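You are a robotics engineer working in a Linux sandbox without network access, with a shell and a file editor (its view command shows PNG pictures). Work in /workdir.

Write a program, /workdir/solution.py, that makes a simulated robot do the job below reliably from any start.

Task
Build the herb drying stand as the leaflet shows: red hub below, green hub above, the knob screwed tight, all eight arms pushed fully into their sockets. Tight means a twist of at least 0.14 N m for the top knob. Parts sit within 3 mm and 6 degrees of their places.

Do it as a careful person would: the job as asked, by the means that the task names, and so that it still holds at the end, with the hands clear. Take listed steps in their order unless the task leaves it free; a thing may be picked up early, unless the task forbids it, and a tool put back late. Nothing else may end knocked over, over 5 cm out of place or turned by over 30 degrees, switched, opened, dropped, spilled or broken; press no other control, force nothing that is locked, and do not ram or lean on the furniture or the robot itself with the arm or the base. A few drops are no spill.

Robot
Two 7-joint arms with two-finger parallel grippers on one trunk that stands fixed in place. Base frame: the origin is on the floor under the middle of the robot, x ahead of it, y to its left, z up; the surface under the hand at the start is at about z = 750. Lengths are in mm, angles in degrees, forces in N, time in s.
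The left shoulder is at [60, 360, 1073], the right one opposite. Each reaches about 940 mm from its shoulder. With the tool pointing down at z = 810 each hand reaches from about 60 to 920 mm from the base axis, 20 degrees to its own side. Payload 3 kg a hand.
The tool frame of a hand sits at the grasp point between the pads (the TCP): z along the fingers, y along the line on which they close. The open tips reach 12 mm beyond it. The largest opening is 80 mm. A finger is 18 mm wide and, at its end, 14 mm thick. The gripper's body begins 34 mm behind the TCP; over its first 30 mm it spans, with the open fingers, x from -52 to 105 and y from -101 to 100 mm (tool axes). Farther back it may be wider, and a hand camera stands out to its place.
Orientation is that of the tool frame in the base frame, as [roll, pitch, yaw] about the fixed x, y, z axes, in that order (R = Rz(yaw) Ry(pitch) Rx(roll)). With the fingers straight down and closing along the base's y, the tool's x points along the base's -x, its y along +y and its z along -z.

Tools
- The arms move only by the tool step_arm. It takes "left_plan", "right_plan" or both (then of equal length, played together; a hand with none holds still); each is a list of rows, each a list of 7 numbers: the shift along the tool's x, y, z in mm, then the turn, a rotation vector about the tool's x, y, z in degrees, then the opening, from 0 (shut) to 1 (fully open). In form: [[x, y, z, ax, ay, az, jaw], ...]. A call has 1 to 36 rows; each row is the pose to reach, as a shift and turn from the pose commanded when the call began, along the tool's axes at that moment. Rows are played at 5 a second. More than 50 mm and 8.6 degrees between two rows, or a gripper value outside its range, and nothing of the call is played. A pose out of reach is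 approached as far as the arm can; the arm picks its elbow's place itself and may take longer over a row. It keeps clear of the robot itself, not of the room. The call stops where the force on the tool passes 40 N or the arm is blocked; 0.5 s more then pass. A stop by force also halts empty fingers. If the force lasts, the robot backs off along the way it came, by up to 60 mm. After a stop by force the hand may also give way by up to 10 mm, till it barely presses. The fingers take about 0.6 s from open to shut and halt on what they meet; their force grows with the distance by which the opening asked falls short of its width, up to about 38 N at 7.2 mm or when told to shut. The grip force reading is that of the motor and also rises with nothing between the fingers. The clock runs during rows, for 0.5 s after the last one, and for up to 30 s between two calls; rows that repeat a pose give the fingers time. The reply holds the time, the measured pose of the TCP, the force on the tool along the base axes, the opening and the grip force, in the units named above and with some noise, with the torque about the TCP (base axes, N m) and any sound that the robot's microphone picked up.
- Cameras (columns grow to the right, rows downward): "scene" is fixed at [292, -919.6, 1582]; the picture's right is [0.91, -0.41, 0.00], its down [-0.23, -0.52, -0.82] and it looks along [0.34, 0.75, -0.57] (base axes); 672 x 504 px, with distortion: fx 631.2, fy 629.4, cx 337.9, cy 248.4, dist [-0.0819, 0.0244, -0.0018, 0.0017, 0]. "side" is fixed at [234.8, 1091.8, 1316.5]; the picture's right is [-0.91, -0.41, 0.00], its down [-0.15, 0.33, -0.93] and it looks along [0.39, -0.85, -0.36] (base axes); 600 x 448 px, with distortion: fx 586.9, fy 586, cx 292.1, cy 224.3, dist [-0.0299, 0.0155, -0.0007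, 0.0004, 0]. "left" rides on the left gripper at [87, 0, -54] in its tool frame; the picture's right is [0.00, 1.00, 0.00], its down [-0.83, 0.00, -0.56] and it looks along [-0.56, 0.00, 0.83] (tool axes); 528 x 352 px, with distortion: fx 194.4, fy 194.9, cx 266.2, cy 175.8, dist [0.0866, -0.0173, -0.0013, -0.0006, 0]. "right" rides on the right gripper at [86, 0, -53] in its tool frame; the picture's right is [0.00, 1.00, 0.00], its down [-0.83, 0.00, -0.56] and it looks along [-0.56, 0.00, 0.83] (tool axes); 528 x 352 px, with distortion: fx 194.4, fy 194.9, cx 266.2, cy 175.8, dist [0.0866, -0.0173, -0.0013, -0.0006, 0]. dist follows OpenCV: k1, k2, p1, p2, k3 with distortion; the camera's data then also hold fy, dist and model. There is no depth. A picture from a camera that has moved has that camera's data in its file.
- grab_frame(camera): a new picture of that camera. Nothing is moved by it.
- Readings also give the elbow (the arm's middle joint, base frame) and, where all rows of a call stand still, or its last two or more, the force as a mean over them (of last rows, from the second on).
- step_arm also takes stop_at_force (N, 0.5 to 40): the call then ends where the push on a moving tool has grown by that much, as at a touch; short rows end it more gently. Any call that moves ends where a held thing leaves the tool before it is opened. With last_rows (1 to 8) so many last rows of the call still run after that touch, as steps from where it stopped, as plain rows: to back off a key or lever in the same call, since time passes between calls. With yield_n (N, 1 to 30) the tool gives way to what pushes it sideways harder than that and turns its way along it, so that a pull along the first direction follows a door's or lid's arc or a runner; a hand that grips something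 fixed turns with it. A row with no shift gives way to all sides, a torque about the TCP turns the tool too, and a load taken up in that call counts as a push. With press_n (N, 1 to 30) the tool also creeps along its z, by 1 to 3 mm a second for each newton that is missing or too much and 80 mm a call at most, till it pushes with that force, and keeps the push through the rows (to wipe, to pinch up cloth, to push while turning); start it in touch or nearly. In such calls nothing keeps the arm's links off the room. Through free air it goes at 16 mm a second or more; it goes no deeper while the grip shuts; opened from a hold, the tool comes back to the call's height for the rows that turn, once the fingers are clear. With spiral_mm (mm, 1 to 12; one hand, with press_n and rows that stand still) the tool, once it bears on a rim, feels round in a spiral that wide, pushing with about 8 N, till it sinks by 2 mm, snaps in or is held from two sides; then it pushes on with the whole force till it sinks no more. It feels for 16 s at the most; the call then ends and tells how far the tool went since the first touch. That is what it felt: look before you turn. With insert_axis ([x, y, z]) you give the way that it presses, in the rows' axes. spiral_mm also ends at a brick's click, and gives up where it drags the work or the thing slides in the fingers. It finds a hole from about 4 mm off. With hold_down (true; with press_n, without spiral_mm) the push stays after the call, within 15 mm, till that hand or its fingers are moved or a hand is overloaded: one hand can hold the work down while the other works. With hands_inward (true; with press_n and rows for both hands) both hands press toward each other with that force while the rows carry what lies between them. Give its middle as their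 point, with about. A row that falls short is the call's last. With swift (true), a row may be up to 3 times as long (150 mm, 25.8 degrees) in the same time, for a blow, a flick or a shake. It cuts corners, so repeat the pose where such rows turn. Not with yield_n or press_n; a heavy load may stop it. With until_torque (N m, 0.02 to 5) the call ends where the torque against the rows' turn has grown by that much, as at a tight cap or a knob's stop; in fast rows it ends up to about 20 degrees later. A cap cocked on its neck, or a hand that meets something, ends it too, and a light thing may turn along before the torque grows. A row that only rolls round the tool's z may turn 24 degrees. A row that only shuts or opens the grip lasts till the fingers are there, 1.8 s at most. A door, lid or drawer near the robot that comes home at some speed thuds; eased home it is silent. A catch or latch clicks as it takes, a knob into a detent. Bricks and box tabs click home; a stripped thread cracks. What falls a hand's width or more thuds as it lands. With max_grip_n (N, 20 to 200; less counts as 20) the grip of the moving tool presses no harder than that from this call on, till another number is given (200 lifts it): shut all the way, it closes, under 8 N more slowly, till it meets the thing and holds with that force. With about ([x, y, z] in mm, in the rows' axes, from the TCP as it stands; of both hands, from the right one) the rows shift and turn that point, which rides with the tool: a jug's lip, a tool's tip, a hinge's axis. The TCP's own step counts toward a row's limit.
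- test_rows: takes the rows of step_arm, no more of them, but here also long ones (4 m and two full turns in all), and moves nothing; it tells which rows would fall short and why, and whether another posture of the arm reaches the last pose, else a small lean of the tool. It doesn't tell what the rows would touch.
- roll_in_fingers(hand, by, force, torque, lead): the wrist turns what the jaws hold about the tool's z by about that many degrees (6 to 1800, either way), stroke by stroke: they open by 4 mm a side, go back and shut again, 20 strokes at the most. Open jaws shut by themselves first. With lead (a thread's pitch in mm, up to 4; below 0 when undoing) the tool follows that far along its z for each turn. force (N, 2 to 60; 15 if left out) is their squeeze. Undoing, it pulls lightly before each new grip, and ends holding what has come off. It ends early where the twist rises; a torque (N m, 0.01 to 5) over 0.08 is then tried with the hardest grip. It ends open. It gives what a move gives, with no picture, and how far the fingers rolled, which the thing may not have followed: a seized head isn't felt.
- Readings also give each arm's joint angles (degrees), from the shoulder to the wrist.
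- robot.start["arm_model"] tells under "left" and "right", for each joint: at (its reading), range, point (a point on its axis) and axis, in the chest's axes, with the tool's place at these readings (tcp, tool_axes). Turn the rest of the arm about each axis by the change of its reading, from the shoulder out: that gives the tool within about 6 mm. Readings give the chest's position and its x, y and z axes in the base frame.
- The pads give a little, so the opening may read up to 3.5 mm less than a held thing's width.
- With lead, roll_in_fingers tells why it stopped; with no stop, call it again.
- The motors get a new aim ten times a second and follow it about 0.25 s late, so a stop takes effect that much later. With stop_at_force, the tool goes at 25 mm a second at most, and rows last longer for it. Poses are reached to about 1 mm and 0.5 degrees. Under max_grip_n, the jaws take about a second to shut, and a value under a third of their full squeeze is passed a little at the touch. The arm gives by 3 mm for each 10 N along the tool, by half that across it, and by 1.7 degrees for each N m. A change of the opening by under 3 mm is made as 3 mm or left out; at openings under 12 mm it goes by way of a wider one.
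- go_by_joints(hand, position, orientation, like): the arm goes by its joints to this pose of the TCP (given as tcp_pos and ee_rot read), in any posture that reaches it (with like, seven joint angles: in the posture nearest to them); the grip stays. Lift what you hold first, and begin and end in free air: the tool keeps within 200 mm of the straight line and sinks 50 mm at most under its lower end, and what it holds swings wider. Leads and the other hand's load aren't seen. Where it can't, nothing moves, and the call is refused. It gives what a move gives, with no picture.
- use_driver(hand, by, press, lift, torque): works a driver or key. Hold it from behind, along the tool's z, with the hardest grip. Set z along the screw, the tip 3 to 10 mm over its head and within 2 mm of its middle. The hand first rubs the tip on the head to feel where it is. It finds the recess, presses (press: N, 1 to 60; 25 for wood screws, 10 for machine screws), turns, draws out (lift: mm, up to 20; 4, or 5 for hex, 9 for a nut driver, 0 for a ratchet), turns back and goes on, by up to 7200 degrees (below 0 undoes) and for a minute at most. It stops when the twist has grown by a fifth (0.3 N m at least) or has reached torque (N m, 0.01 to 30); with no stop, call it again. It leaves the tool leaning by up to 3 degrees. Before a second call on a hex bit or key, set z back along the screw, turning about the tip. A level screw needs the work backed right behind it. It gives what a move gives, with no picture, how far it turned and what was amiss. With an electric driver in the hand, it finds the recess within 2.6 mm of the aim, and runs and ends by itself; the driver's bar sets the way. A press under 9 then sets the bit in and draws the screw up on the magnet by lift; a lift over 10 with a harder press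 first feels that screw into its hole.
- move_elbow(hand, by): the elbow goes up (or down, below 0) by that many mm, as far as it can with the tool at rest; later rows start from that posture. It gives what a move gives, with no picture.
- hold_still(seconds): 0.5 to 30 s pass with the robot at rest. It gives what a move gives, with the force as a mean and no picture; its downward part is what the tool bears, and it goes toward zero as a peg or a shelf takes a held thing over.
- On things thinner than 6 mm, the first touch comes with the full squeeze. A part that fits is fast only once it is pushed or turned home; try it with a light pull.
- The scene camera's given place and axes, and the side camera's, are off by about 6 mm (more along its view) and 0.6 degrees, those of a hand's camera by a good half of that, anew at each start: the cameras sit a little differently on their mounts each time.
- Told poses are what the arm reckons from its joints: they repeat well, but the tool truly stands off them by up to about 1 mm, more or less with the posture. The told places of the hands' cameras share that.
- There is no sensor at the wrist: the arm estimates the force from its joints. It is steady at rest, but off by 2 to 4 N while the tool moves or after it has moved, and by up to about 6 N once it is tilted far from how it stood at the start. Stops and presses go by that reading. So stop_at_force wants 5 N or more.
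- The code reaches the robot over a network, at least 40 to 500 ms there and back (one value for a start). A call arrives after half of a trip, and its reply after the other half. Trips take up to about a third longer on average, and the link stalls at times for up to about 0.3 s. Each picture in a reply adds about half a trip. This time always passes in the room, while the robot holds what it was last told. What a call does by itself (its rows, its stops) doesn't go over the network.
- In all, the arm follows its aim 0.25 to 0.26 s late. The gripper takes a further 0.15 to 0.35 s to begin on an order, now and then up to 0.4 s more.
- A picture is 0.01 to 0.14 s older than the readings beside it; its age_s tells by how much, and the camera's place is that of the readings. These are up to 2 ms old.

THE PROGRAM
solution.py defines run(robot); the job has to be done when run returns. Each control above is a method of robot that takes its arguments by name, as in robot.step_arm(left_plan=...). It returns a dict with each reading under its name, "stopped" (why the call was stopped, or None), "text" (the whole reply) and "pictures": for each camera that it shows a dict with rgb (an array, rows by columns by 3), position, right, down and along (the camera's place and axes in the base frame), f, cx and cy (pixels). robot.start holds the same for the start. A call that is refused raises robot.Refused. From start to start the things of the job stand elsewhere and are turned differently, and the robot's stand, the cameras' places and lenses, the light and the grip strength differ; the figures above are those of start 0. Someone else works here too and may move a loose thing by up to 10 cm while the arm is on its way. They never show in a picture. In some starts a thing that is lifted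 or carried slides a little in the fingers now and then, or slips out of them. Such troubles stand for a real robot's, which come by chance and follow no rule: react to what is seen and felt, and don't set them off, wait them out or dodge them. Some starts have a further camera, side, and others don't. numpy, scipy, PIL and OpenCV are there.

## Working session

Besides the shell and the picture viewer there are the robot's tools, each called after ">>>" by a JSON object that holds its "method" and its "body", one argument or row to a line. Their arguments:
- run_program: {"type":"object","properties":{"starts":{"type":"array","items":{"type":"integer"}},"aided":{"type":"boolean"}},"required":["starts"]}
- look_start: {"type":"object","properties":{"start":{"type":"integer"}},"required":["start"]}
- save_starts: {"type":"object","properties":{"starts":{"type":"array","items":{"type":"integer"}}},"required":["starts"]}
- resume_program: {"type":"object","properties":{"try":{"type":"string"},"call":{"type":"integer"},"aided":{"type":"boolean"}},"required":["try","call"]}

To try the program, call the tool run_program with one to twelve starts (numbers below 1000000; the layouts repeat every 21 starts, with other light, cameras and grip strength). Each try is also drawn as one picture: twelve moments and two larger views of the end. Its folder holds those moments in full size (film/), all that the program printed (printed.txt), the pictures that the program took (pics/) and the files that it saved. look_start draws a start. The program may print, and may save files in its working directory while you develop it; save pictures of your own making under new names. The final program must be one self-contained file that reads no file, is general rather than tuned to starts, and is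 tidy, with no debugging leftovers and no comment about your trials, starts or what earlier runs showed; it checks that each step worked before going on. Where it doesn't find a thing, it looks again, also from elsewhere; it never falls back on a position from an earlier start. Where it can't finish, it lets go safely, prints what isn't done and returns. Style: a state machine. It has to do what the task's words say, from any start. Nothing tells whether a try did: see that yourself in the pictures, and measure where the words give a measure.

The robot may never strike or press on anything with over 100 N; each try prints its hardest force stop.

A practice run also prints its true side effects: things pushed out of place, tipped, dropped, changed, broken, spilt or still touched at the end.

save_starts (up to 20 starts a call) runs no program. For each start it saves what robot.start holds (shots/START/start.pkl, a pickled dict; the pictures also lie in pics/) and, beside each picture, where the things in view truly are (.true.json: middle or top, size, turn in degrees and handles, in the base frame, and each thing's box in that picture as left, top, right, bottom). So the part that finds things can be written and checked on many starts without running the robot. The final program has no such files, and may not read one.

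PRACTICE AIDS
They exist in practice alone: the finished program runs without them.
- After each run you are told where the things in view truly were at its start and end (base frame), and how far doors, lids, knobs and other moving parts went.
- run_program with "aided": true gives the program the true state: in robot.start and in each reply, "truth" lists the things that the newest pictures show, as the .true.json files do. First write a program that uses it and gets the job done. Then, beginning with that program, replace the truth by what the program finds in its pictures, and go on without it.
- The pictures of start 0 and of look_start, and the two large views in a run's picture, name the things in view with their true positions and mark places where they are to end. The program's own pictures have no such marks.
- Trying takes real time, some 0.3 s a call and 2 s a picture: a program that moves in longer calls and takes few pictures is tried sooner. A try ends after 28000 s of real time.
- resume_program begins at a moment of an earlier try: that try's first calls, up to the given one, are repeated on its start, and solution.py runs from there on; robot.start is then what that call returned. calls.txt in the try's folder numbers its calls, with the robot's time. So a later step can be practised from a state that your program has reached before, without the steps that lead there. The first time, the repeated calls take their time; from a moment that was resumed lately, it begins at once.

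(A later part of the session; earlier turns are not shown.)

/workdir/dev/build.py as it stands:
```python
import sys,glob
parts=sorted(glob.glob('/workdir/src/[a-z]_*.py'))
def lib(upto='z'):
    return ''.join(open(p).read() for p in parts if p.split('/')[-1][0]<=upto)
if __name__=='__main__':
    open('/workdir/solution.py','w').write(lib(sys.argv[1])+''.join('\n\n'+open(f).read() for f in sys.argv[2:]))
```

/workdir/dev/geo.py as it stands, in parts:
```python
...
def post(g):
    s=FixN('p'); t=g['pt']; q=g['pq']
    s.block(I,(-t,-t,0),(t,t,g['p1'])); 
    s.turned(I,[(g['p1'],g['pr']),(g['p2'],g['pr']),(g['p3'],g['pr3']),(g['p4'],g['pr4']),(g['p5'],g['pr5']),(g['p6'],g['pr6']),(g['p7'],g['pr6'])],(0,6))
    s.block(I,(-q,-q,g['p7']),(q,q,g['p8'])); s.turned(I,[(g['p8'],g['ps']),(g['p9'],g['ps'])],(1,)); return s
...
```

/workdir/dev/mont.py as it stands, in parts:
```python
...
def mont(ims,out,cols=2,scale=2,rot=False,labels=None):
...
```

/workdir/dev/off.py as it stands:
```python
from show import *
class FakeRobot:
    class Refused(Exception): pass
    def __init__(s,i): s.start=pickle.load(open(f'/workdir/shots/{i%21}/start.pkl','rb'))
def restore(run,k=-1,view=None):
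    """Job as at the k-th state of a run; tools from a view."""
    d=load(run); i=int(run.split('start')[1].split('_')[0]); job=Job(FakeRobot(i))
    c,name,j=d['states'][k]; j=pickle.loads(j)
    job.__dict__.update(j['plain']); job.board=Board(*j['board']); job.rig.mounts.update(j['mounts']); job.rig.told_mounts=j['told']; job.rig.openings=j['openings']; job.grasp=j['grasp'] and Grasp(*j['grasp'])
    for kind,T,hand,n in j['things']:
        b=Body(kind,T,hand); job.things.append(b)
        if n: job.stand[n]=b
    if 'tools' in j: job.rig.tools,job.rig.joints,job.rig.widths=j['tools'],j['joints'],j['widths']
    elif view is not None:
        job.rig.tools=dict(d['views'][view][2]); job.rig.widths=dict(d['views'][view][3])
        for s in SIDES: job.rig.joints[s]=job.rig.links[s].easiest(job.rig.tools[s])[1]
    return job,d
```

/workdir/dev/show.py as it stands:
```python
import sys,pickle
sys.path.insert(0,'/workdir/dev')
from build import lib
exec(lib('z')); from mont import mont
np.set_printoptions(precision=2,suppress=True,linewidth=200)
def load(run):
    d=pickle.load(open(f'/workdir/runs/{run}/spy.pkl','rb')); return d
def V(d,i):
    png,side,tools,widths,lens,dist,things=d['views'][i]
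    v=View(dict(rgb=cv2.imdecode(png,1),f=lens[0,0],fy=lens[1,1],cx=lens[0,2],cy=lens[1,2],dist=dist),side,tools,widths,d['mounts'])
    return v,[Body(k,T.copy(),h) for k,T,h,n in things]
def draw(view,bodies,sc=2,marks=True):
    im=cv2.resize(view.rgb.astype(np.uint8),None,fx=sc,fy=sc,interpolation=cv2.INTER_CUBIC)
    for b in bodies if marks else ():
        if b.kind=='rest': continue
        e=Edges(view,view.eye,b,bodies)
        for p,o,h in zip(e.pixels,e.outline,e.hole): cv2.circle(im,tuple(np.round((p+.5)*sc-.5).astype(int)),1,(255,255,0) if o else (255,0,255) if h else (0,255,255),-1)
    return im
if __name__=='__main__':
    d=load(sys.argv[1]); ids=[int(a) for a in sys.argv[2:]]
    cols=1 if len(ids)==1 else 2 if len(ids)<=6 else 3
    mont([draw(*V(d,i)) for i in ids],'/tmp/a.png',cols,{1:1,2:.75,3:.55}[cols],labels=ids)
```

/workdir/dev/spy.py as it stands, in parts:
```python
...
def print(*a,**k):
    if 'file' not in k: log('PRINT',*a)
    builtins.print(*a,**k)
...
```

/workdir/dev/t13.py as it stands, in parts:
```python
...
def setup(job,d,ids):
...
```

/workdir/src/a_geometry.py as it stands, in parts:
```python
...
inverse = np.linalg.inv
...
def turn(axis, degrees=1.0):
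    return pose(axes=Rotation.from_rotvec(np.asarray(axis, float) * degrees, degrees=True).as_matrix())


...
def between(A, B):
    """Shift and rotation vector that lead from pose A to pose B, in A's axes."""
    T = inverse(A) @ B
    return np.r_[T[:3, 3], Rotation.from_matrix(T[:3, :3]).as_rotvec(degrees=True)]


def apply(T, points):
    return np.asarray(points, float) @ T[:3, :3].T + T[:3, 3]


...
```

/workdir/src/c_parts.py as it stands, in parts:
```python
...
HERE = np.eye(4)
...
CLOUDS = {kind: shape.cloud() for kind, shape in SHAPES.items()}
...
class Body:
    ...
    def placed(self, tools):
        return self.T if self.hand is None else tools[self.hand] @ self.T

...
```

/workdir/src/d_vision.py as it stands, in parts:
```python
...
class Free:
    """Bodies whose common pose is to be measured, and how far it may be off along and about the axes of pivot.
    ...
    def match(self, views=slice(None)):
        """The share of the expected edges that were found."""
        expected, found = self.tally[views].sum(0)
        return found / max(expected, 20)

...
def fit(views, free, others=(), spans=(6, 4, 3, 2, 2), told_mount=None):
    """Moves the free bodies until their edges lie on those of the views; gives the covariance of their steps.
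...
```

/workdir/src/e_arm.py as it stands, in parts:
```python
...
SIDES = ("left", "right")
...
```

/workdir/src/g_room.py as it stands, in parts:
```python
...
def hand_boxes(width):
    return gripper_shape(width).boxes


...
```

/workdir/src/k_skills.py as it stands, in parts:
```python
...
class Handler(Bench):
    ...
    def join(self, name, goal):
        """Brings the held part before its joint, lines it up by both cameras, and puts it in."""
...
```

```bash
cd /workdir/runs && cat 030_start15/log.txt | cut -c1-220 | grep -v "vantage" | tail -130
```

```text
[ 554| 209.1|c70|v24]   plan green [ 910.88 -417.98  765.64] right c5.6 w42.8 lean30 z16 tilt23/30 gc0.3
[ 557| 213.9|c73|v25]   measure green [24, 25] 0.93 [280 260] [-0.18  0.1   0.25 -0.2   0.07 -0.22]
[ 560| 219.1|c76|v25]   took 44.5 36.2
[ 563| 221.7|c78|v26]   measure green [26] 0.91 [226] [-1.1   0.34 -1.19  0.2   4.55  0.39]
[ 574| 232.3|c83|v26] == fetch post
[ 590| 242.4|c87|v27]   measure post [27] 0.95 [271] [ 0.69  0.14  0.12 -0.08  0.05 -0.06]
[ 592| 242.4|c87|v27]   located post [850.15 151.71 782.12] [-0. -1. -0.]
[ 593| 242.4|c87|v27]   plan post [850.15 151.71 782.12] left c2.9 w21.6 lean85 z88 tilt17/85 gc0.0
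[ 601| 253.5|c91|v28]   measure post [27, 28] 0.96 [271 206] [ 0.29  0.23 -0.44 -0.08  0.17 -0.18]
[ 604| 258.9|c94|v28]   took 21.3 35.8
[ 606| 261.5|c96|v29]   measure post [29] 0.91 [113] [-0.28  0.13  0.35 -0.6  -0.34  0.32]
[ 606| 261.5|c96|v29] == put_in post
[ 613| 268.3|c101|v30]   measure post [30] 0.86 [113] [ 0.08  0.   -0.12  0.3  -0.05 -0.04]
[ 614| 268.3|c101|v30]   fit [30] foot [0.0] [0] [ 0.64  0.16  0.   -0.    0.01 -0.  ] post [0.87] [113] [-0.02  0.04  0.    0.06  0.   -0.01]
[ 614| 268.3|c101|v30]   gauge doubt 1.56
[ 617| 270.9|c103|v31]   fit [31] foot [0.0] [0] [-0.26 -0.1  -0.01  0.   -0.   -0.  ] post [0.88] [113] [-0.01 -0.03  0.   -0.2  -0.02 -0.01]
[ 617| 270.9|c103|v31]   gauge doubt 1.539
[ 642| 278.8|c106|v32]   fit [31, 32] foot [0.0, 0.89] [  0 132] [-0.57  0.47 -0.04  0.23 -0.36 -0.24] post [0.88, 0.89] [113 233] [ 0.38  0.52  0.64  0.67 -0.16 -0.11]
[ 642| 278.8|c106|v32]   gauge doubt 0.364
[ 664| 286.6|c109|v33]   fit [31, 32, 33] foot [0.0, 0.9, 0.76] [  0 130 127] [-0.14  0.44 -0.07  0.24 -0.05 -0.04] post [0.69, 0.89, 0.95] [111 233  94] [ 0.62  0.51 -0.28  1.03  0.17 -0.34]
[ 664| 286.6|c109|v33]   gauge doubt 0.202
[ 670| 288.6|c112|v35]   fit [32, 34, 35] foot [0.9, 0.81, 0.0] [130 119   0] [ 0.01  0.07 -0.01  0.06 -0.03 -0.1 ] post [0.89, 0.92, 0.3] [233  94 114] [-0.01  0.32  0.05  0.91 -0.03  0.15]
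[ 670| 288.6|c112|v35]   gauge doubt 0.207
[ 674| 291.3|c115|v37]   fit [36, 37] foot [0.0, 0.72] [  0 107] [-0.26  0.54  0.27  0.11  0.38 -0.  ] post [0.68, 0.81] [131  80] [ 0.16 -0.31 -0.76  2.36  0.67 -0.15]
[ 674| 291.3|c115|v37]   height 19.5 told 19.5 F [-3.3  2.8  5.2]
[ 679| 295.0|c119|v39]   fit [38, 39] foot [0.81, 0.0] [107   0] [-0.2   0.67  0.21  0.14  0.34 -0.  ] post [0.83, 0.73] [ 94 130] [ 0.07 -0.36 -0.76  2.39  0.66 -0.18]
[ 679| 295.0|c119|v39]   gauge doubt 0.596
[ 684| 297.4|c122|v41]   fit [40, 41] foot [0.0, 0.75] [  0 109] [ 0.01  0.09  0.23  0.07  0.32 -0.  ] post [0.67, 0.8] [132  79] [ 0.15 -0.01 -0.1   0.22 -0.01  0.01]
[ 684| 297.4|c122|v41]   height 19.5 told 19.6 F [-0.9  2.2  6. ]
[ 690| 301.2|c126|v43]   fit [42, 43] foot [0.86, 0.0] [122   0] [ 0.18  0.56 -0.04  0.11  0.4  -0.09] post [0.83, 0.66] [ 94 132] [ 0.27  0.07 -0.04  0.05  0.16 -0.01]
[ 690| 301.2|c126|v43]   gauge doubt 0.559
[ 694| 303.6|c129|v45]   fit [44, 45] foot [0.0, 0.82] [  0 103] [-0.09  0.17  0.15  0.06  0.21  0.  ] post [0.48, 0.7] [106  78] [ 0.01  0.01 -0.05  0.52 -0.01  0.1 ]
[ 694| 303.6|c129|v45]   height 19.9 told 20.0 F [-1.5  1.5  5.6]
[ 696| 306.1|c130|v45] PRINT put_in: the post does not go in
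[ 696| 306.1|c130|v45] == recover post
[ 697| 307.9|c131|v45] == lay_down post
[ 712| 324.3|c140|v45] == recover post
[ 723| 334.2|c145|v46]   measure foot [46] 0.99 [216] [ 0.63 -2.48  0.2  -0.14 -0.15  0.68]
[ 724| 334.2|c145|v46]   measure foot [46] 1.00 [216] [ 0.01 -0.07  0.23  0.48  0.08  0.07]
[ 734| 339.3|c147|v47]   measure foot [46, 47] 0.98 [216 219] [ 0.05 -0.15  0.08 -0.52 -0.15 -0.07]
[ 734| 339.3|c147|v47]   measure foot [46, 47] 0.99 [216 219] [ 0.   -0.02  0.22 -0.16  0.04  0.  ]
[ 748| 346.7|c149|v48]   measure foot [46, 47, 48] 0.97 [216 219 223] [ 0.02  0.24  0.01  0.08 -0.19 -0.02]
[ 749| 346.7|c149|v48]   measure foot [46, 47, 48] 0.97 [216 219 223] [ 0.01  0.01  0.17 -0.11 -0.17 -0.  ]
[ 763| 346.7|c149|v48]   in joint post 0.08 -0.6
[ 763| 346.7|c149|v48] == fetch post
[ 783| 361.9|c155|v49]   measure post [49] 0.96 [256] [-1.41 -1.04 -2.07  0.69 -1.53 -0.78]
[ 784| 361.9|c155|v49]   located post [734.21  22.59 774.39] [-1.   -0.01 -0.01]
[ 788| 361.9|c155|v49]   plan post [734.21  22.59 774.39] right c2.0 w21.6 lean85 z88 tilt6/85 gc0.0
[ 795| 372.5|c161|v50]   measure post [49, 50] 0.98 [257 203] [ 0.44  0.04  0.55 -0.09  0.36 -0.27]
[ 797| 377.2|c164|v50]   took 21.6 36.2
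[ 800| 379.8|c166|v51]   measure post [51] 0.89 [106] [ 0.1   0.33  0.3  -0.85 -0.04  0.07]
[ 800| 379.8|c166|v51] == put_in post
[ 809| 386.2|c170|v52]   measure post [52] 0.91 [106] [ 0.35  0.07 -0.22 -0.2  -0.12  0.04]
[ 809| 386.2|c170|v52]   fit [52] foot [0.0] [0] [0. 0. 0. 0. 0. 0.] post [0.91] [106] [ 0.02  0.01 -0.01 -0.05  0.    0.01]
[ 809| 386.2|c170|v52]   gauge doubt 1.65
[ 811| 388.8|c172|v53]   fit [53] foot [0.0] [0] [0. 0. 0. 0. 0. 0.] post [0.89] [105] [-0.03 -0.01 -0.05 -0.19 -0.05  0.06]
[ 811| 388.8|c172|v53]   gauge doubt 1.629
[ 824| 394.5|c175|v54]   fit [53, 54] foot [0.0, 0.86] [  0 117] [ 0.01  0.25  0.27  0.02 -0.41 -0.53] post [0.88, 0.95] [104 211] [-0.15 -0.06  1.25  0.13  0.26  0.01]
[ 824| 394.5|c175|v54]   gauge doubt 0.408
[ 841| 401.9|c178|v55]   fit [53, 54, 55] foot [0.0, 0.88, 0.93] [  0 118 177] [ 0.68 -0.04 -0.06 -0.46  0.07  0.01] post [0.88, 0.96, 0.95] [104 209 120] [ 0.13  0.04  0.    0.14 -0.01 -0.06]
[ 841| 401.9|c178|v55]   gauge doubt 0.167
[ 844| 403.7|c181|v57]   fit [54, 56, 57] foot [0.88, 0.93, 0.0] [118 160   0] [ 0.11 -0.14 -0.03 -0.15 -0.01 -0.26] post [0.95, 0.99, 0.89] [210 124 103] [-0.06 -0.04  0.02  0.08 -0.07 -0.04]
[ 844| 403.7|c181|v57]   gauge doubt 0.171
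[ 847| 406.1|c184|v59]   fit [58, 59] foot [0.91, 0.0] [152   0] [ 0.13 -1.1  -0.22 -0.17  0.11  0.13] post [0.94, 0.88] [107 105] [ 0.11  0.19 -0.61  0.75 -0.12 -0.16]
[ 847| 406.1|c184|v59]   height 16.1 told 15.7 F [ 2.1  2.1 -2.8]
[ 851| 409.2|c187|v61]   fit [60, 61] foot [0.93, 0.0] [135   0] [ 0.1  -1.14  0.03 -0.11  0.12  0.  ] post [0.98, 0.87] [ 99 105] [-0.16  0.19 -0.59  0.3  -0.11 -0.11]
[ 851| 409.2|c187|v61]   height 0.1 told 0.2 F [ 2.7  1.2 -0.2]
[ 857| 412.2|c191|v63]   measure foot [62, 63] 0.53 [197  81] [ 0.24  0.4   0.39 -0.05  0.25 -0.09]
[ 857| 412.2|c191|v63]   measure post [62, 63] 0.95 [ 95 176] [ 0.45 -0.17 -0.59 -0.15  0.61  1.62]
[ 857| 412.2|c191|v63] PRINT post: in place
[ 857| 412.2|c191|v63] == fetch red
[ 867| 425.5|c197|v64]   measure red [64] 0.98 [281] [-0.66  0.91  0.43  0.34  0.28  0.14]
[ 867| 425.5|c197|v64]   located red [ 837.99 -249.77  772.43] [ 0.   -0.01  1.  ]
[ 868| 425.5|c197|v64]   plan red [ 837.99 -249.77  772.43] right c4.1 w42.8 lean8 z17 tilt7/8 gc1.7
[ 871| 430.7|c201|v65]   measure red [64, 65] 0.97 [281 266] [ 0.03  0.13  0.07 -0.    0.07  0.04]
[ 873| 435.8|c204|v65]   took 42.4 36.3
[ 876| 438.4|c206|v66]   measure red [66] 0.97 [221] [-0.38  0.34 -1.04 -0.02 -0.67 -0.  ]
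[ 876| 438.4|c206|v66] == put_in red
[ 880| 442.6|c210|v67]   measure red [67] 0.99 [221] [ 0.03  0.05 -0.09 -0.    0.06 -0.1 ]
[ 881| 442.6|c210|v67]   fit [67] post [0.89] [186] [ 0.32 -1.59 -0.27 -0.51 -0.3  -2.21] red [0.99] [221] [-0.25 -0.11 -0.15  0.01 -0.01 -0.03]
[ 881| 442.6|c210|v67]   gauge doubt 0.603
[ 882| 444.5|c212|v68]   fit [68] post [0.91] [188] [ 0.23 -0.4  -0.15 -0.1  -0.04  0.49] red [1.0] [221] [0.14 0.09 0.09 0.01 0.07 0.05]
[ 882| 444.5|c212|v68]   gauge doubt 0.624
[ 894| 451.2|c215|v69]   fit [68, 69] post [0.91, 0.95] [187 218] [-0.35  0.18  0.35  0.11  0.17  0.09] red [0.99, 0.85] [221 166] [-0.3   0.    0.3  -0.14 -0.29 -0.  ]
[ 894| 451.2|c215|v69]   gauge doubt 0.189
[ 897| 453.0|c218|v71]   fit [70, 71] post [0.94, 0.91] [218 180] [ 0.    0.17  0.08  0.06 -0.01 -0.17] red [0.87, 0.99] [154 221] [-0.01  0.05 -0.15  0.01 -0.03 -0.01]
[ 897| 453.0|c218|v71]   gauge doubt 0.179
[ 900| 456.6|c221|v73]   fit [72, 73] post [0.95, 0.91] [192 168] [-0.11 -0.12  0.16 -0.13  0.04  0.88] red [0.81, 0.99] [156 221] [ 0.02 -0.08  0.17  0.11  0.07  0.09]
[ 900| 456.6|c221|v73]   height 74.0 told 74.3 F [ 1.2 -0.9 -1.7]
[ 905| 460.5|c224|v75]   fit [74, 75] post [0.96, 0.94] [162 154] [-0.17  0.01 -0.18 -0.17 -0.07  0.75] red [0.9, 0.83] [117 179] [ 0.14 -0.19 -0.05  0.38  0.06  0.29]
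[ 905| 460.5|c224|v75]   height 50.5 told 50.3 F [ 0.  -0.2 -1.4]
[ 919| 463.8|c228|v77]   measure post [76, 77] 0.72 [214 193] [ 0.04  0.27 -0.48  0.01  0.   -0.08]
[ 920| 463.8|c228|v77]   measure red [76, 77] 0.92 [213 232] [-0.1  -0.19 -0.48 -0.39 -0.28  4.39]
[ 920| 463.8|c228|v77] PRINT red: in place
[ 920| 463.8|c228|v77] == fetch spacer
[ 938| 481.0|c235|v78]   measure spacer [78] 0.96 [118] [-0.1  -1.33  0.56  0.18  0.09  0.01]
[ 938| 481.0|c235|v78]   located spacer [ 647.84 -136.68  774.56] [ 0. -0.  1.]
[ 958| 481.0|c235|v78]   plan spacer [ 647.84 -136.68  774.56] right c1.9 w29.4 lean45 z20 tilt45/45 gc0.8
[ 970| 495.7|c240|v79]   measure spacer [78, 79] 0.98 [118  80] [ 0.1  -0.02  0.8   0.27  0.02  0.  ]
[ 972| 500.9|c243|v79]   took 29.0 35.6
[ 974| 503.5|c245|v80]   measure spacer [80] 0.86 [86] [ 0.15  0.37 -0.79  0.09 -1.29  0.09]
[ 974| 503.5|c245|v80] == put_in spacer
[ 987| 511.1|c250|v81]   measure spacer [81] 0.82 [88] [ 0.81  0.07 -0.39 -0.05 -0.56 -0.05]
[ 988| 511.1|c250|v81]   fit [81] post [0.0] [0] [0. 0. 0. 0. 0. 0.] spacer [0.8] [88] [ 0.29  0.03 -0.15 -0.01 -0.23 -0.01]
[ 988| 511.1|c250|v81]   gauge doubt 3.194
[ 991| 513.4|c252|v82]   fit [82] post [0.0] [0] [0. 0. 0. 0. 0. 0.] spacer [0.77] [88] [-0.24 -0.01  0.12  0.37 -0.    0.4 ]
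[ 991| 513.4|c252|v82]   gauge doubt 3.138
[1006| 519.9|c255|v83]   measure spacer [82, 83] 0.82 [86 55] [-0.91  0.25  1.37  0.18  0.42  0.19]
[1007| 519.9|c255|v83]   fit [82, 83] post [0.0, 0.92] [  0 147] [-1.08 -0.07 -0.04 -0.65  1.25  1.01] spacer [0.67, 0.44] [87 55] [-0.76  0.25  0.97  0.16 -0.19  0.16]
[1007| 519.9|c255|v83]   gauge doubt 0.955
[1024| 526.6|c257|v84]   measure spacer [82, 83, 84] 0.78 [85 55 95] [-0.34 -0.34  1.01 -0.03  0.99 -0.03]
[1024| 526.6|c257|v84]   fit [82, 83, 84] post [0.0, 0.88, 0.83] [  0 146 171] [-0.67  0.48  1.22  0.78 -0.67  1.05] spacer [0.36, 0.84, 0.34] [86 55 96] [-0.4  -0.26  1.34  0.34  1.77  0.37]
[1024| 526.6|c257|v84]   gauge doubt 0.366
[1028| 528.3|c260|v86]   fit [83, 85, 86] post [0.88, 0.86, 0.0] [145 170   0] [ 0.13  0.17 -0.22  0.1  -0.18  0.05] spacer [0.81, 0.34, 0.37] [55 96 93] [ 0.18 -0.08 -0.1  -0.1   0.48 -0.11]
[1028| 528.3|c260|v86]   gauge doubt 0.354
[1032| 532.0|c263|v88]   fit [87, 88] post [0.91, 0.0] [133   0] [ 0.33  0.98  0.06  0.17 -0.22  0.12] spacer [0.78, 0.59] [93 82] [-1.11 -0.51 -0.09 -0.48 -1.31 -0.52]
[1032| 532.0|c263|v88]   height 47.2 told 48.0 F [1.1 0.6 0.4]
[1037| 535.9|c266|v90]   fit [89, 90] post [0.95, 0.9] [101  18] [ 0.04  0.86 -0.    0.22  0.34  0.05] spacer [0.9, 0.57] [76 76] [-1.66 -0.46  0.49 -0.57 -1.88 -0.62]
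[1037| 535.9|c266|v90]   height 22.4 told 23.9 F [ 2.5  1.6 -0.5]
[1050| 539.8|c270|v92]   measure post [91, 92] 0.75 [170  13] [-0.03  0.86 -0.23  0.25  0.45 -0.1 ]
[1050| 539.8|c270|v92]   measure spacer [91, 92] 0.97 [71 57] [-0.2  -0.1  -2.27 -0.12  0.26 -0.  ]
[1050| 539.8|c270|v92] PRINT spacer: in place
[1050| 539.8|c270|v92] == fetch green
[1059| 553.4|c276|v93]   measure green [93] 0.95 [277] [-1.39 -1.68 -2.87  0.09 -0.89  0.76]
[1060| 553.4|c276|v93]   located green [ 637.82 -479.69  772.4 ] [-0.   -0.01  1.  ]
[1061| 553.4|c276|v93]   plan green [ 637.82 -479.69  772.4 ] right c0.4 w42.8 lean0 z17 tilt0/1 gc0.0
[1063| 556.3|c279|v94]   measure green [93, 94] 0.96 [278 272] [-0.16  0.    0.37  0.01 -0.52 -0.05]
[1065| 561.4|c282|v94]   took 42.2 35.8
[1067| 561.4|c283|v94]   STOP step_arm stopped in row 4 (right hand): the held thing left the tool; the commanded pose is now the measured one [array([ 2.2,  0.3, -1. ]), array([-0.8, -0.7, -0.9])]
[1067| 563.4|c283|v94] PRINT fetch: the right hand was held up lifting the green: stopped in row 4 (right hand): the held thing left the tool; the commanded pose is now the measured one
```

```bash
cd /workdir && grep -h "mount" runs/030_start*/log.txt | cut -c1-120; python3 dev/show.py 030_start15 31 32 33 34 35 36 37 38 39
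```

```text
[ 268|  77.7|c21|v7] mount right [-1.32  1.08 -2.92  0.16 -0.12 -0.08]
[ 379| 123.7|c36|v12] mount left [ 0.35 -0.25  1.93  0.24 -0.01 -0.32]
[ 250|  76.3|c20|v7] mount right [ 4.81  2.29 -1.71 -0.    0.03 -0.15]
[ 374| 123.3|c34|v12] mount left [-0.2  -2.19  1.19  0.09 -0.04 -0.02]
[ 308|  84.2|c22|v7] mount right [4.27 1.15 1.41 0.04 0.08 0.06]
[ 424| 135.4|c36|v12] mount left [ 0.77  0.95  2.02 -0.14  0.2   0.07]
[ 330|  78.3|c21|v7] mount right [-2.4   1.12  0.85  0.7   0.09 -0.31]
[ 438| 122.1|c34|v12] mount left [-2.    1.57 -6.2   0.18  0.25 -0.06]
[ 288|  80.8|c22|v7] mount right [-1.94 -0.35 -0.87  0.55 -0.33  0.17]
[ 384| 123.5|c35|v12] mount left [ 1.57 -2.43  0.87 -0.26  0.65 -0.3 ]
[ 323|  84.9|c21|v7] mount right [ 0.91  1.16 -7.01  0.12  0.33  0.12]
[ 424| 130.8|c34|v12] mount left [-3.92  3.19 -4.41 -0.08 -0.11  0.24]
[ 317|  80.0|c20|v7] mount right [ 3.61 -0.15  0.85 -0.31 -0.55 -0.18]
[ 432| 128.2|c33|v12] mount left [-1.53  1.11  1.23 -0.15  0.12 -0.24]
[ 308|  79.0|c21|v7] mount right [ 1.56  3.31  0.11  0.13  0.03 -0.25]
[ 428| 127.2|c34|v12] mount left [ 1.4   3.39 -1.11  0.32 -0.11  0.09]
[ 325|  81.8|c22|v8] mount right [ 5.51  0.51 -1.07  0.21  0.05 -0.05]
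[ 436| 129.9|c35|v13] mount left [-0.5   0.32 -1.59  0.01  0.15  0.05]
[ 302|  74.0|c20|v7] mount right [ 0.2   0.31  1.57  0.04 -0.3   0.01]
[ 396| 113.8|c33|v12] mount left [-1.35  1.62 -1.73 -0.11 -0.19  0.02]
[ 266|  77.1|c22|v7] mount right [ 0.09 -1.12  0.01 -0.14  0.22  0.28]
[ 380| 123.3|c36|v12] mount left [ 1.36  2.04 -2.6   0.26  0.06 -0.1 ]
[ 273|  81.0|c19|v7] mount right [ 0.98  0.41 -7.35  0.34 -0.03 -0.13]
[ 381| 122.4|c32|v12] mount left [0.26 3.61 0.46 0.26 0.4  0.29]
```

View /tmp/a.png

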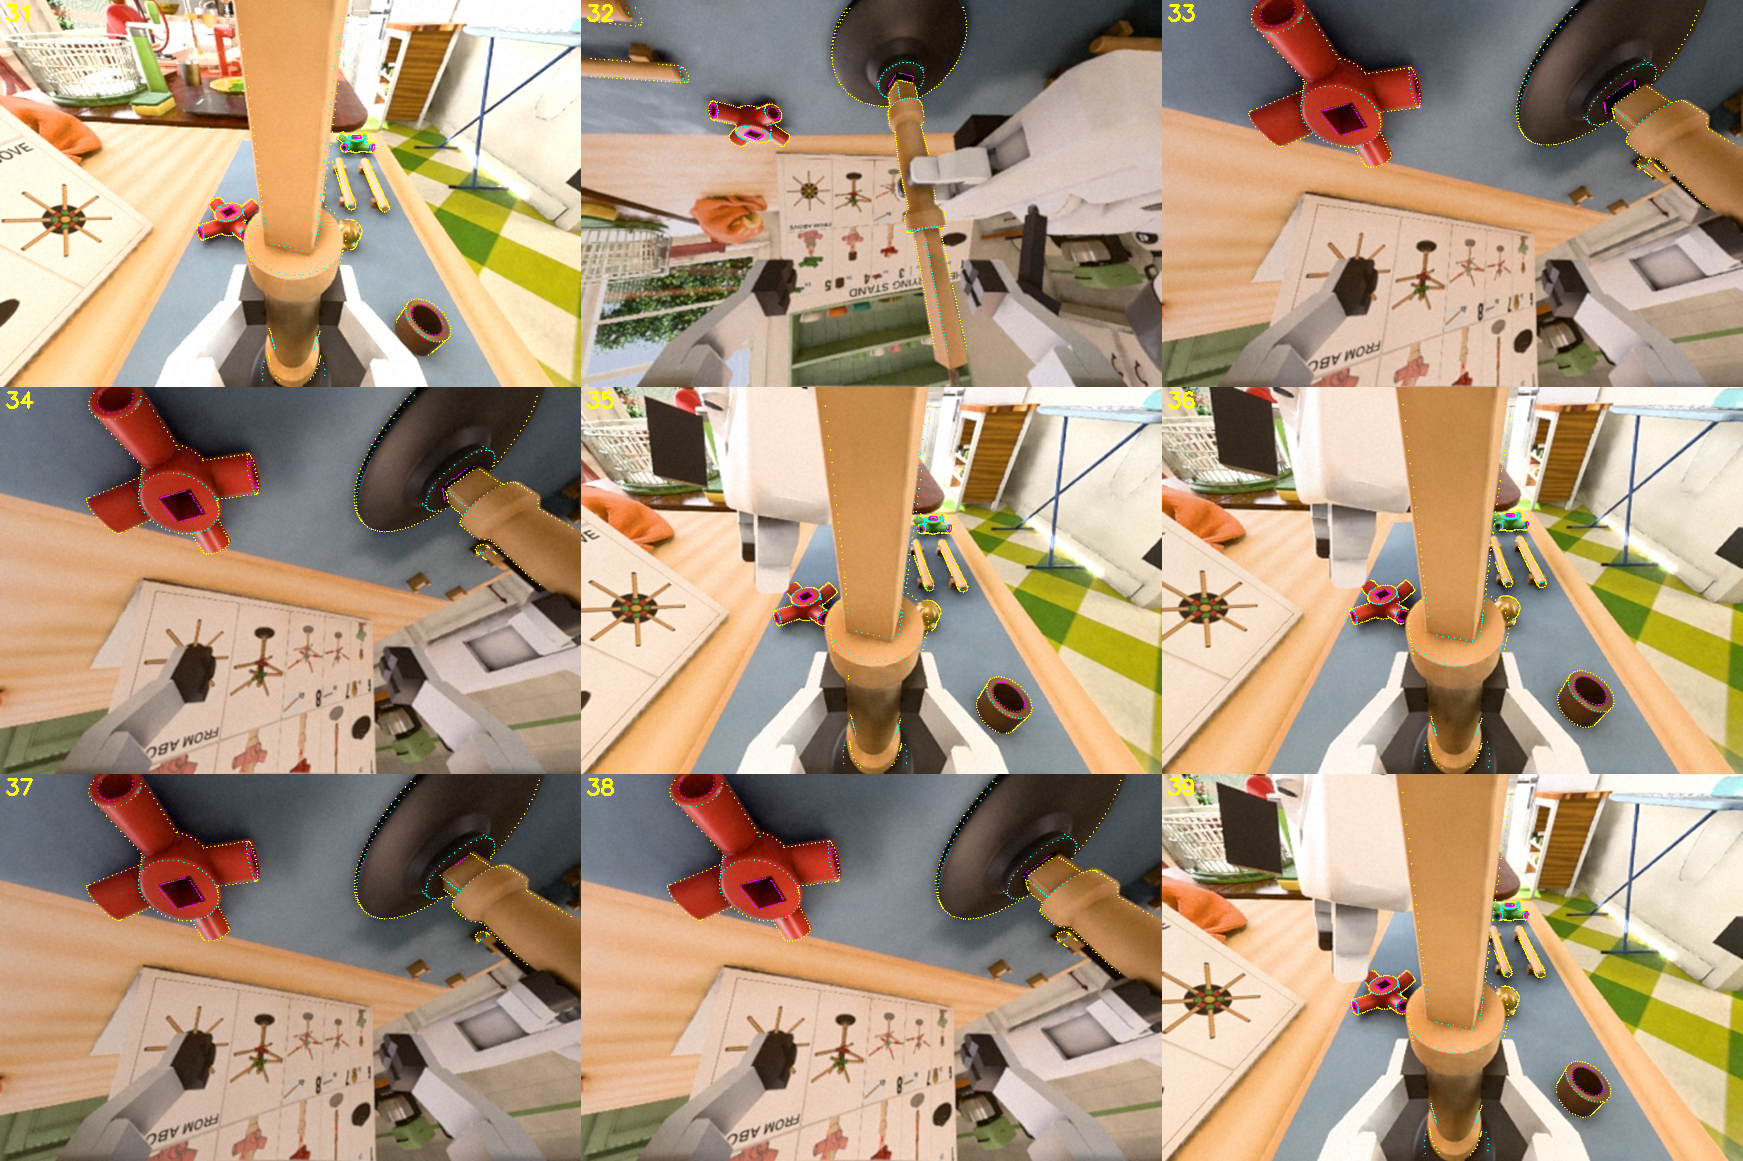

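```bash
cd /workdir/dev && cat > t17.py <<'EOF'
from t11 import *
d=load('030_start15')
ims=[]
for i in (30,31,35,36,39,40):
    v,b=V(d,i); im=draw(v,b,3,False)[:, 350:1150]; ims.append(im)
    print(i,v.side,{s:v.tools[s][:3,3] for s in SIDES},d['views'][i][3])
mont(ims,'/tmp/a.png',3,.7,labels=(30,31,35,36,39,40))
for i in (32,33,34,37):
    v,b=V(d,i); post=[x for x in b if x.hand][0]
    pts=apply(inverse(v.tools['right'])@post.placed(v.tools),CLOUDS['post']); boxes=hand_boxes(80)
    beyond=np.abs(pts[:,None]-boxes[:,:3])-boxes[:,12:]; dd=np.linalg.norm(np.maximum(beyond,0),axis=2); k=np.unravel_index(dd.argmin(),dd.shape); print(i,dd.min(),k[1],pts[k[0]])
EOF
python3 t17.py; grep -n "" ../runs/030_start15/calls.txt | sed -n 104,120p | cut -c1-200
```

```text
30 left {'left': array([752. , -99.9, 906.5]), 'right': array([ 480.2, -420.2, 1028.8])} {'left': 21.3, 'right': 60.5}
31 left {'left': array([753.1, -99.4, 883. ]), 'right': array([ 480.2, -420.2, 1028.8])} {'left': 21.3, 'right': 60.5}
35 left {'left': array([751.8, -99.1, 877.5]), 'right': array([ 844. , -204.9,  870.1])} {'left': 21.3, 'right': 80.0}
36 left {'left': array([752.4, -99.4, 871.8]), 'right': array([ 843.8, -204.9,  870.3])} {'left': 21.3, 'right': 80.0}
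39 left {'left': array([752.1, -99.4, 877.5]), 'right': array([ 844. , -204.9,  870.1])} {'left': 21.3, 'right': 80.0}
40 left {'left': array([752.5, -99.3, 871.9]), 'right': array([ 843.8, -204.9,  870.3])} {'left': 21.3, 'right': 80.0}
32 36.66264240052166 0 [-37.77  37.1   35.16]
33 41.23991917894111 6 [  7.09 133.69 -17.26]
34 42.52973487107468 6 [ 10.88 133.4  -13.75]
37 44.11867063808836 6 [ 11.27 131.81  -8.23]
104:104 277.4 s go_by_joints
105:105 278.8 s step_arm
106:106 278.9 s grab_frame
107:107 284.8 s go_by_joints
108:108 286.6 s go_by_joints
109:109 286.7 s grab_frame
110:110 288.6 s step_arm
111:111 288.7 s grab_frame
112:112 288.8 s grab_frame
113:113 291.3 s step_arm
114:114 291.4 s grab_frame
115:115 291.5 s grab_frame
116:116 294.0 s step_arm
117:117 295.0 s step_arm
118:118 295.0 s grab_frame
119:119 295.2 s grab_frame
120:120 297.4 s step_arm
```

View /tmp/a.png

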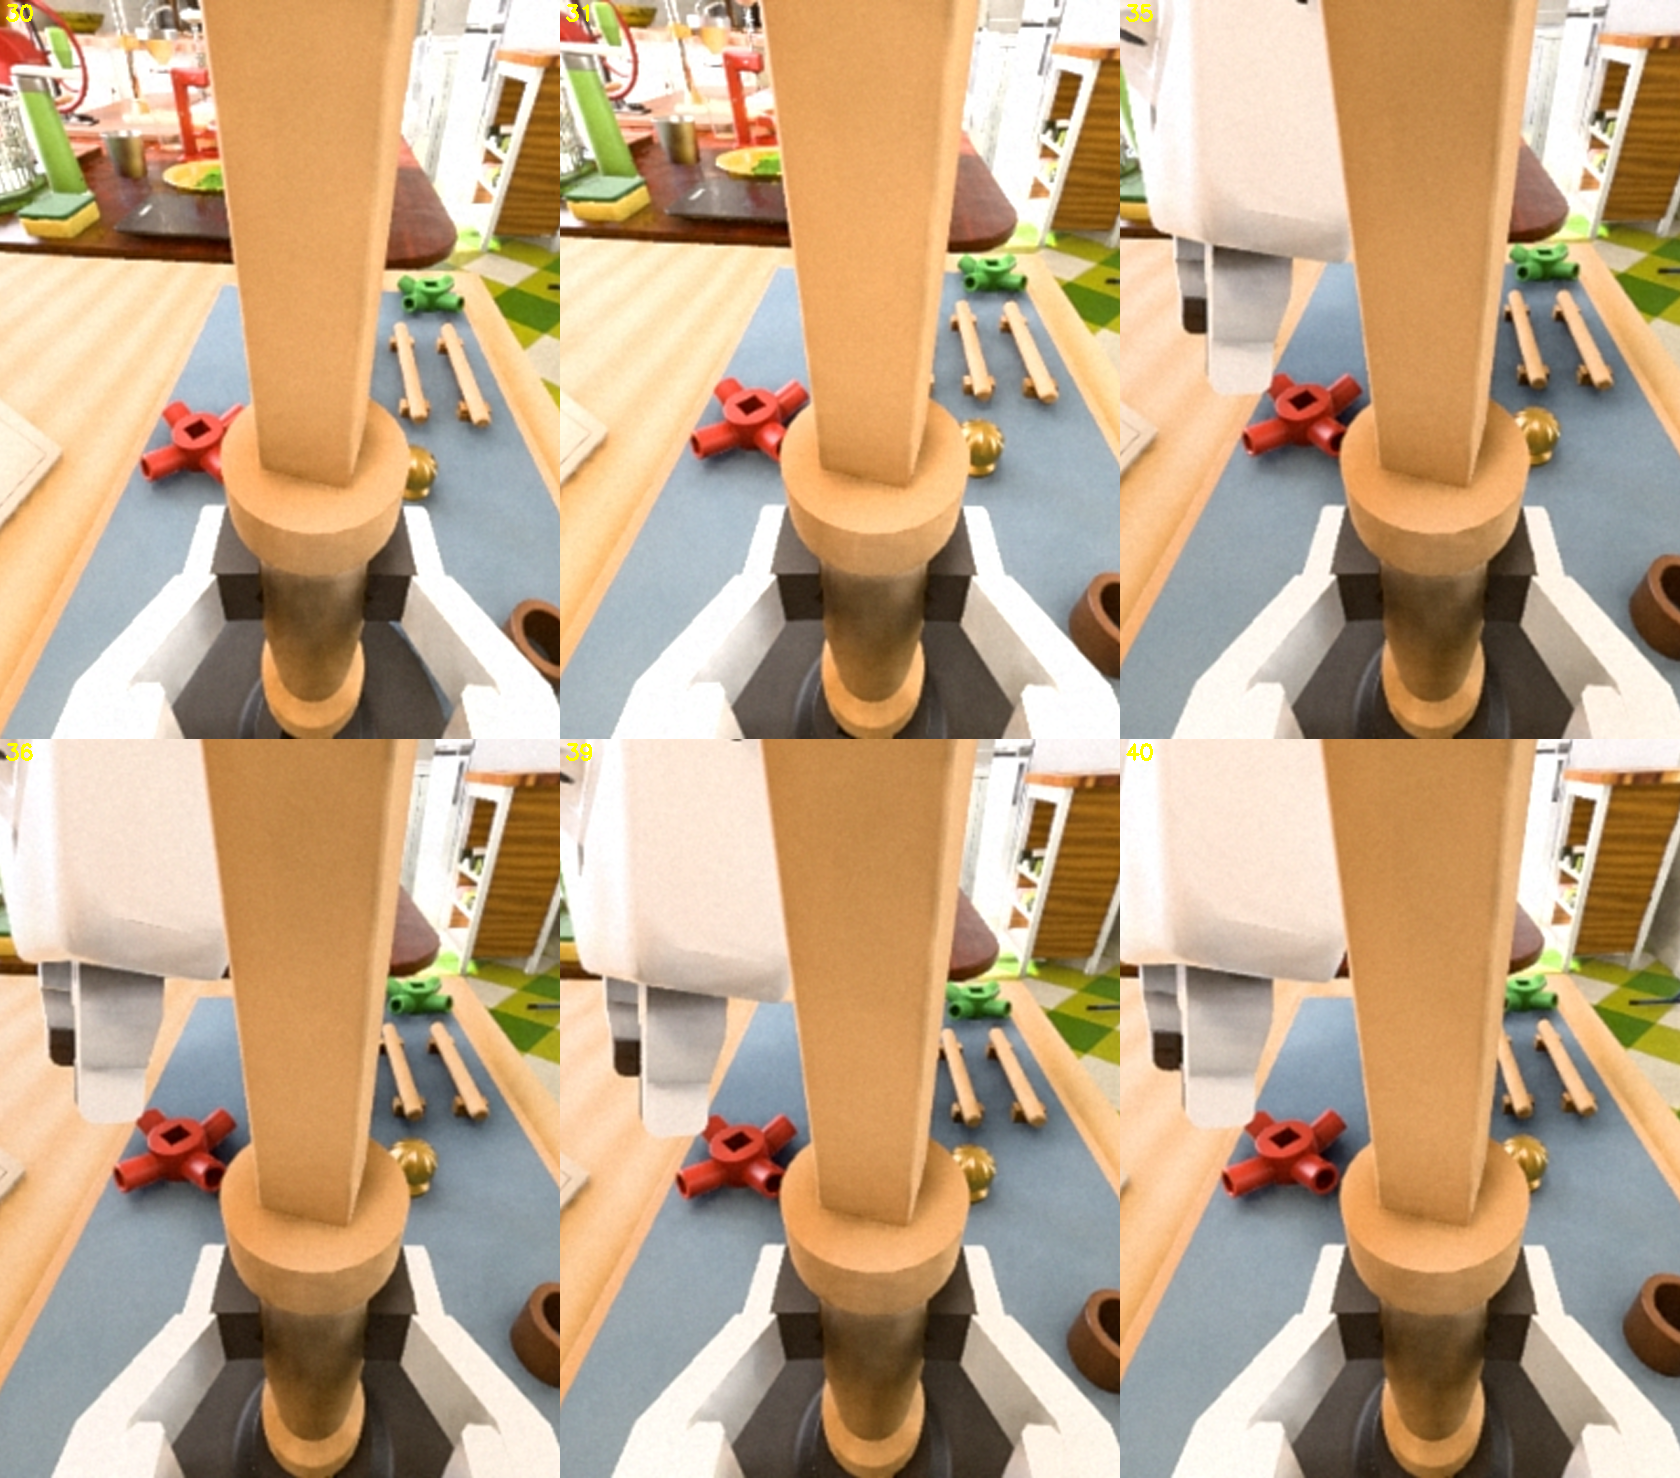

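```bash
cd /workdir/dev && cat > t17.py <<'EOF'
from t13 import *
job,d=restore('030_start15')
T0=None
for i in (29,30,31,33,35,36,39,40,43,44):
    v,b=V(d,i); h=[x for x in b if x.hand][0]
    if T0 is None: T0=h.T
    s=between(T0,h.T)
    print(i,v.side,s)
for i in (31,35,36,32,33,34,37,38):
    views=setup(job,d,[i]); post=job.held; out=[]
    for roll in (-8,-4,0,4,8):
        post.T=T0@turn(Z,roll); f=Free([post],(3,3,3,4,2,2),HERE); fit(views,[f],job.things,(8,6,4,3,2,2)); s=between(T0,post.T); out.append(f'{f.match():.2f} r{s[5]:.1f} x{s[0]:.1f} y{s[1]:.1f}')
    foot=job.stand['foot']; F0=V(d,31)[1]; F0=[x for x in F0 if x.kind=='foot'][0].T; foot.T=F0; f=Free([foot],(2,2,1,.3,.3,4),F0); fit(views,[f],job.things)
    print(i,views[0].side,' | '.join(out),'foot',round(f.match(),2),f.step)
ims=[]
for i in (31,35,36):
    v,b=V(d,i); ims.append(draw(v,b,4)[500:1300,650:1450])
for i in (33,37,38):
    v,b=V(d,i); ims.append(cv2.resize(draw(v,b,8)[300:1300,3100:4100],(800,800),interpolation=cv2.INTER_AREA))
mont(ims,'/tmp/a.png',3,.7,labels=(31,35,36,33,37,38))
EOF
OMP_NUM_THREADS=1 python3 t17.py
```

```text
29 left [-0.  0. -0.  0. -0.  0.]
30 left [ 0.16  0.12  0.07  0.03 -0.04  0.36]
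31 left [-0.66  1.44  1.04  0.36  0.03  1.9 ]
33 right [-0.66  1.44  1.04  0.36  0.03  1.9 ]
35 left [-0.67  1.41  1.03  0.15 -0.06  2.79]
36 left [-0.88  0.91  1.26 -0.05  0.58  5.16]
39 left [-0.84  0.91  1.16 -0.02  0.57  5.19]
40 left [-0.73  0.88  1.32 -0.05  0.55  5.4 ]
43 left [-1.08  0.92  1.44 -0.05  0.73  5.23]
44 left [-0.97  0.73  1.46 -0.19  0.68  5.75]
31 left 0.88 r-0.0 x0.2 y0.2 | 0.87 r0.0 x0.2 y0.2 | 0.88 r0.1 x0.2 y0.1 | 0.88 r5.3 x-0.2 y0.0 | 0.94 r9.8 x-0.2 y0.1 foot 0.0 [ 0.26  0.29 -0.03 -0.    0.   -0.  ]
35 left 0.86 r0.0 x0.3 y0.2 | 0.86 r0.1 x0.3 y0.2 | 0.87 r0.1 x0.3 y0.2 | 0.89 r5.4 x-0.2 y0.1 | 0.96 r10.4 x-0.2 y0.2 foot 0.0 [ 0.28  0.11 -0.   -0.    0.   -0.  ]
36 left 0.86 r0.1 x0.3 y0.2 | 0.86 r0.1 x0.3 y0.2 | 0.86 r0.2 x0.3 y0.2 | 0.89 r5.4 x-0.2 y0.1 | 0.97 r10.6 x-0.2 y0.2 foot 0.0 [ 0.06 -0.   -0.    0.    0.    0.  ]
32 right 0.93 r-0.2 x-2.0 y2.5 | 0.93 r-0.0 x-2.0 y2.5 | 0.94 r0.1 x-2.0 y2.5 | 0.94 r0.3 x-2.0 y2.5 | 0.94 r0.5 x-1.9 y2.5 foot 0.93 [-0.16 -0.84  0.02  0.05 -0.13 -0.35]
33 right 1.00 r-1.0 x-1.9 y1.6 | 1.00 r-0.2 x-2.0 y1.5 | 1.00 r0.3 x-2.1 y1.5 | 0.99 r0.8 x-2.2 y1.4 | 0.98 r1.2 x-2.4 y1.4 foot 0.87 [-0.66 -0.06  0.65  0.27  0.52  0.73]
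34 right 1.00 r-1.4 x-2.0 y1.6 | 1.00 r-0.9 x-2.1 y1.6 | 1.00 r-0.4 x-2.1 y1.6 | 1.00 r-0.0 x-2.2 y1.6 | 0.99 r0.3 x-2.2 y1.6 foot 0.88 [-0.56  0.01  0.56  0.19  0.45  0.25]
37 right 1.00 r-1.9 x-1.6 y1.8 | 1.00 r-1.0 x-1.8 y1.7 | 0.99 r0.0 x-2.2 y1.5 | 0.99 r1.1 x-2.7 y1.3 | 0.99 r1.8 x-3.0 y1.2 foot 0.9 [-0.77 -1.01  1.35  0.01  0.47 -0.01]
38 right 1.00 r-1.6 x-2.0 y1.5 | 1.00 r-1.0 x-2.0 y1.4 | 1.00 r-0.2 x-2.1 y1.4 | 1.00 r0.2 x-2.2 y1.4 | 0.99 r0.7 x-2.2 y1.3 foot 0.9 [-0.58 -0.32  0.76  0.16  0.46  1.58]
```

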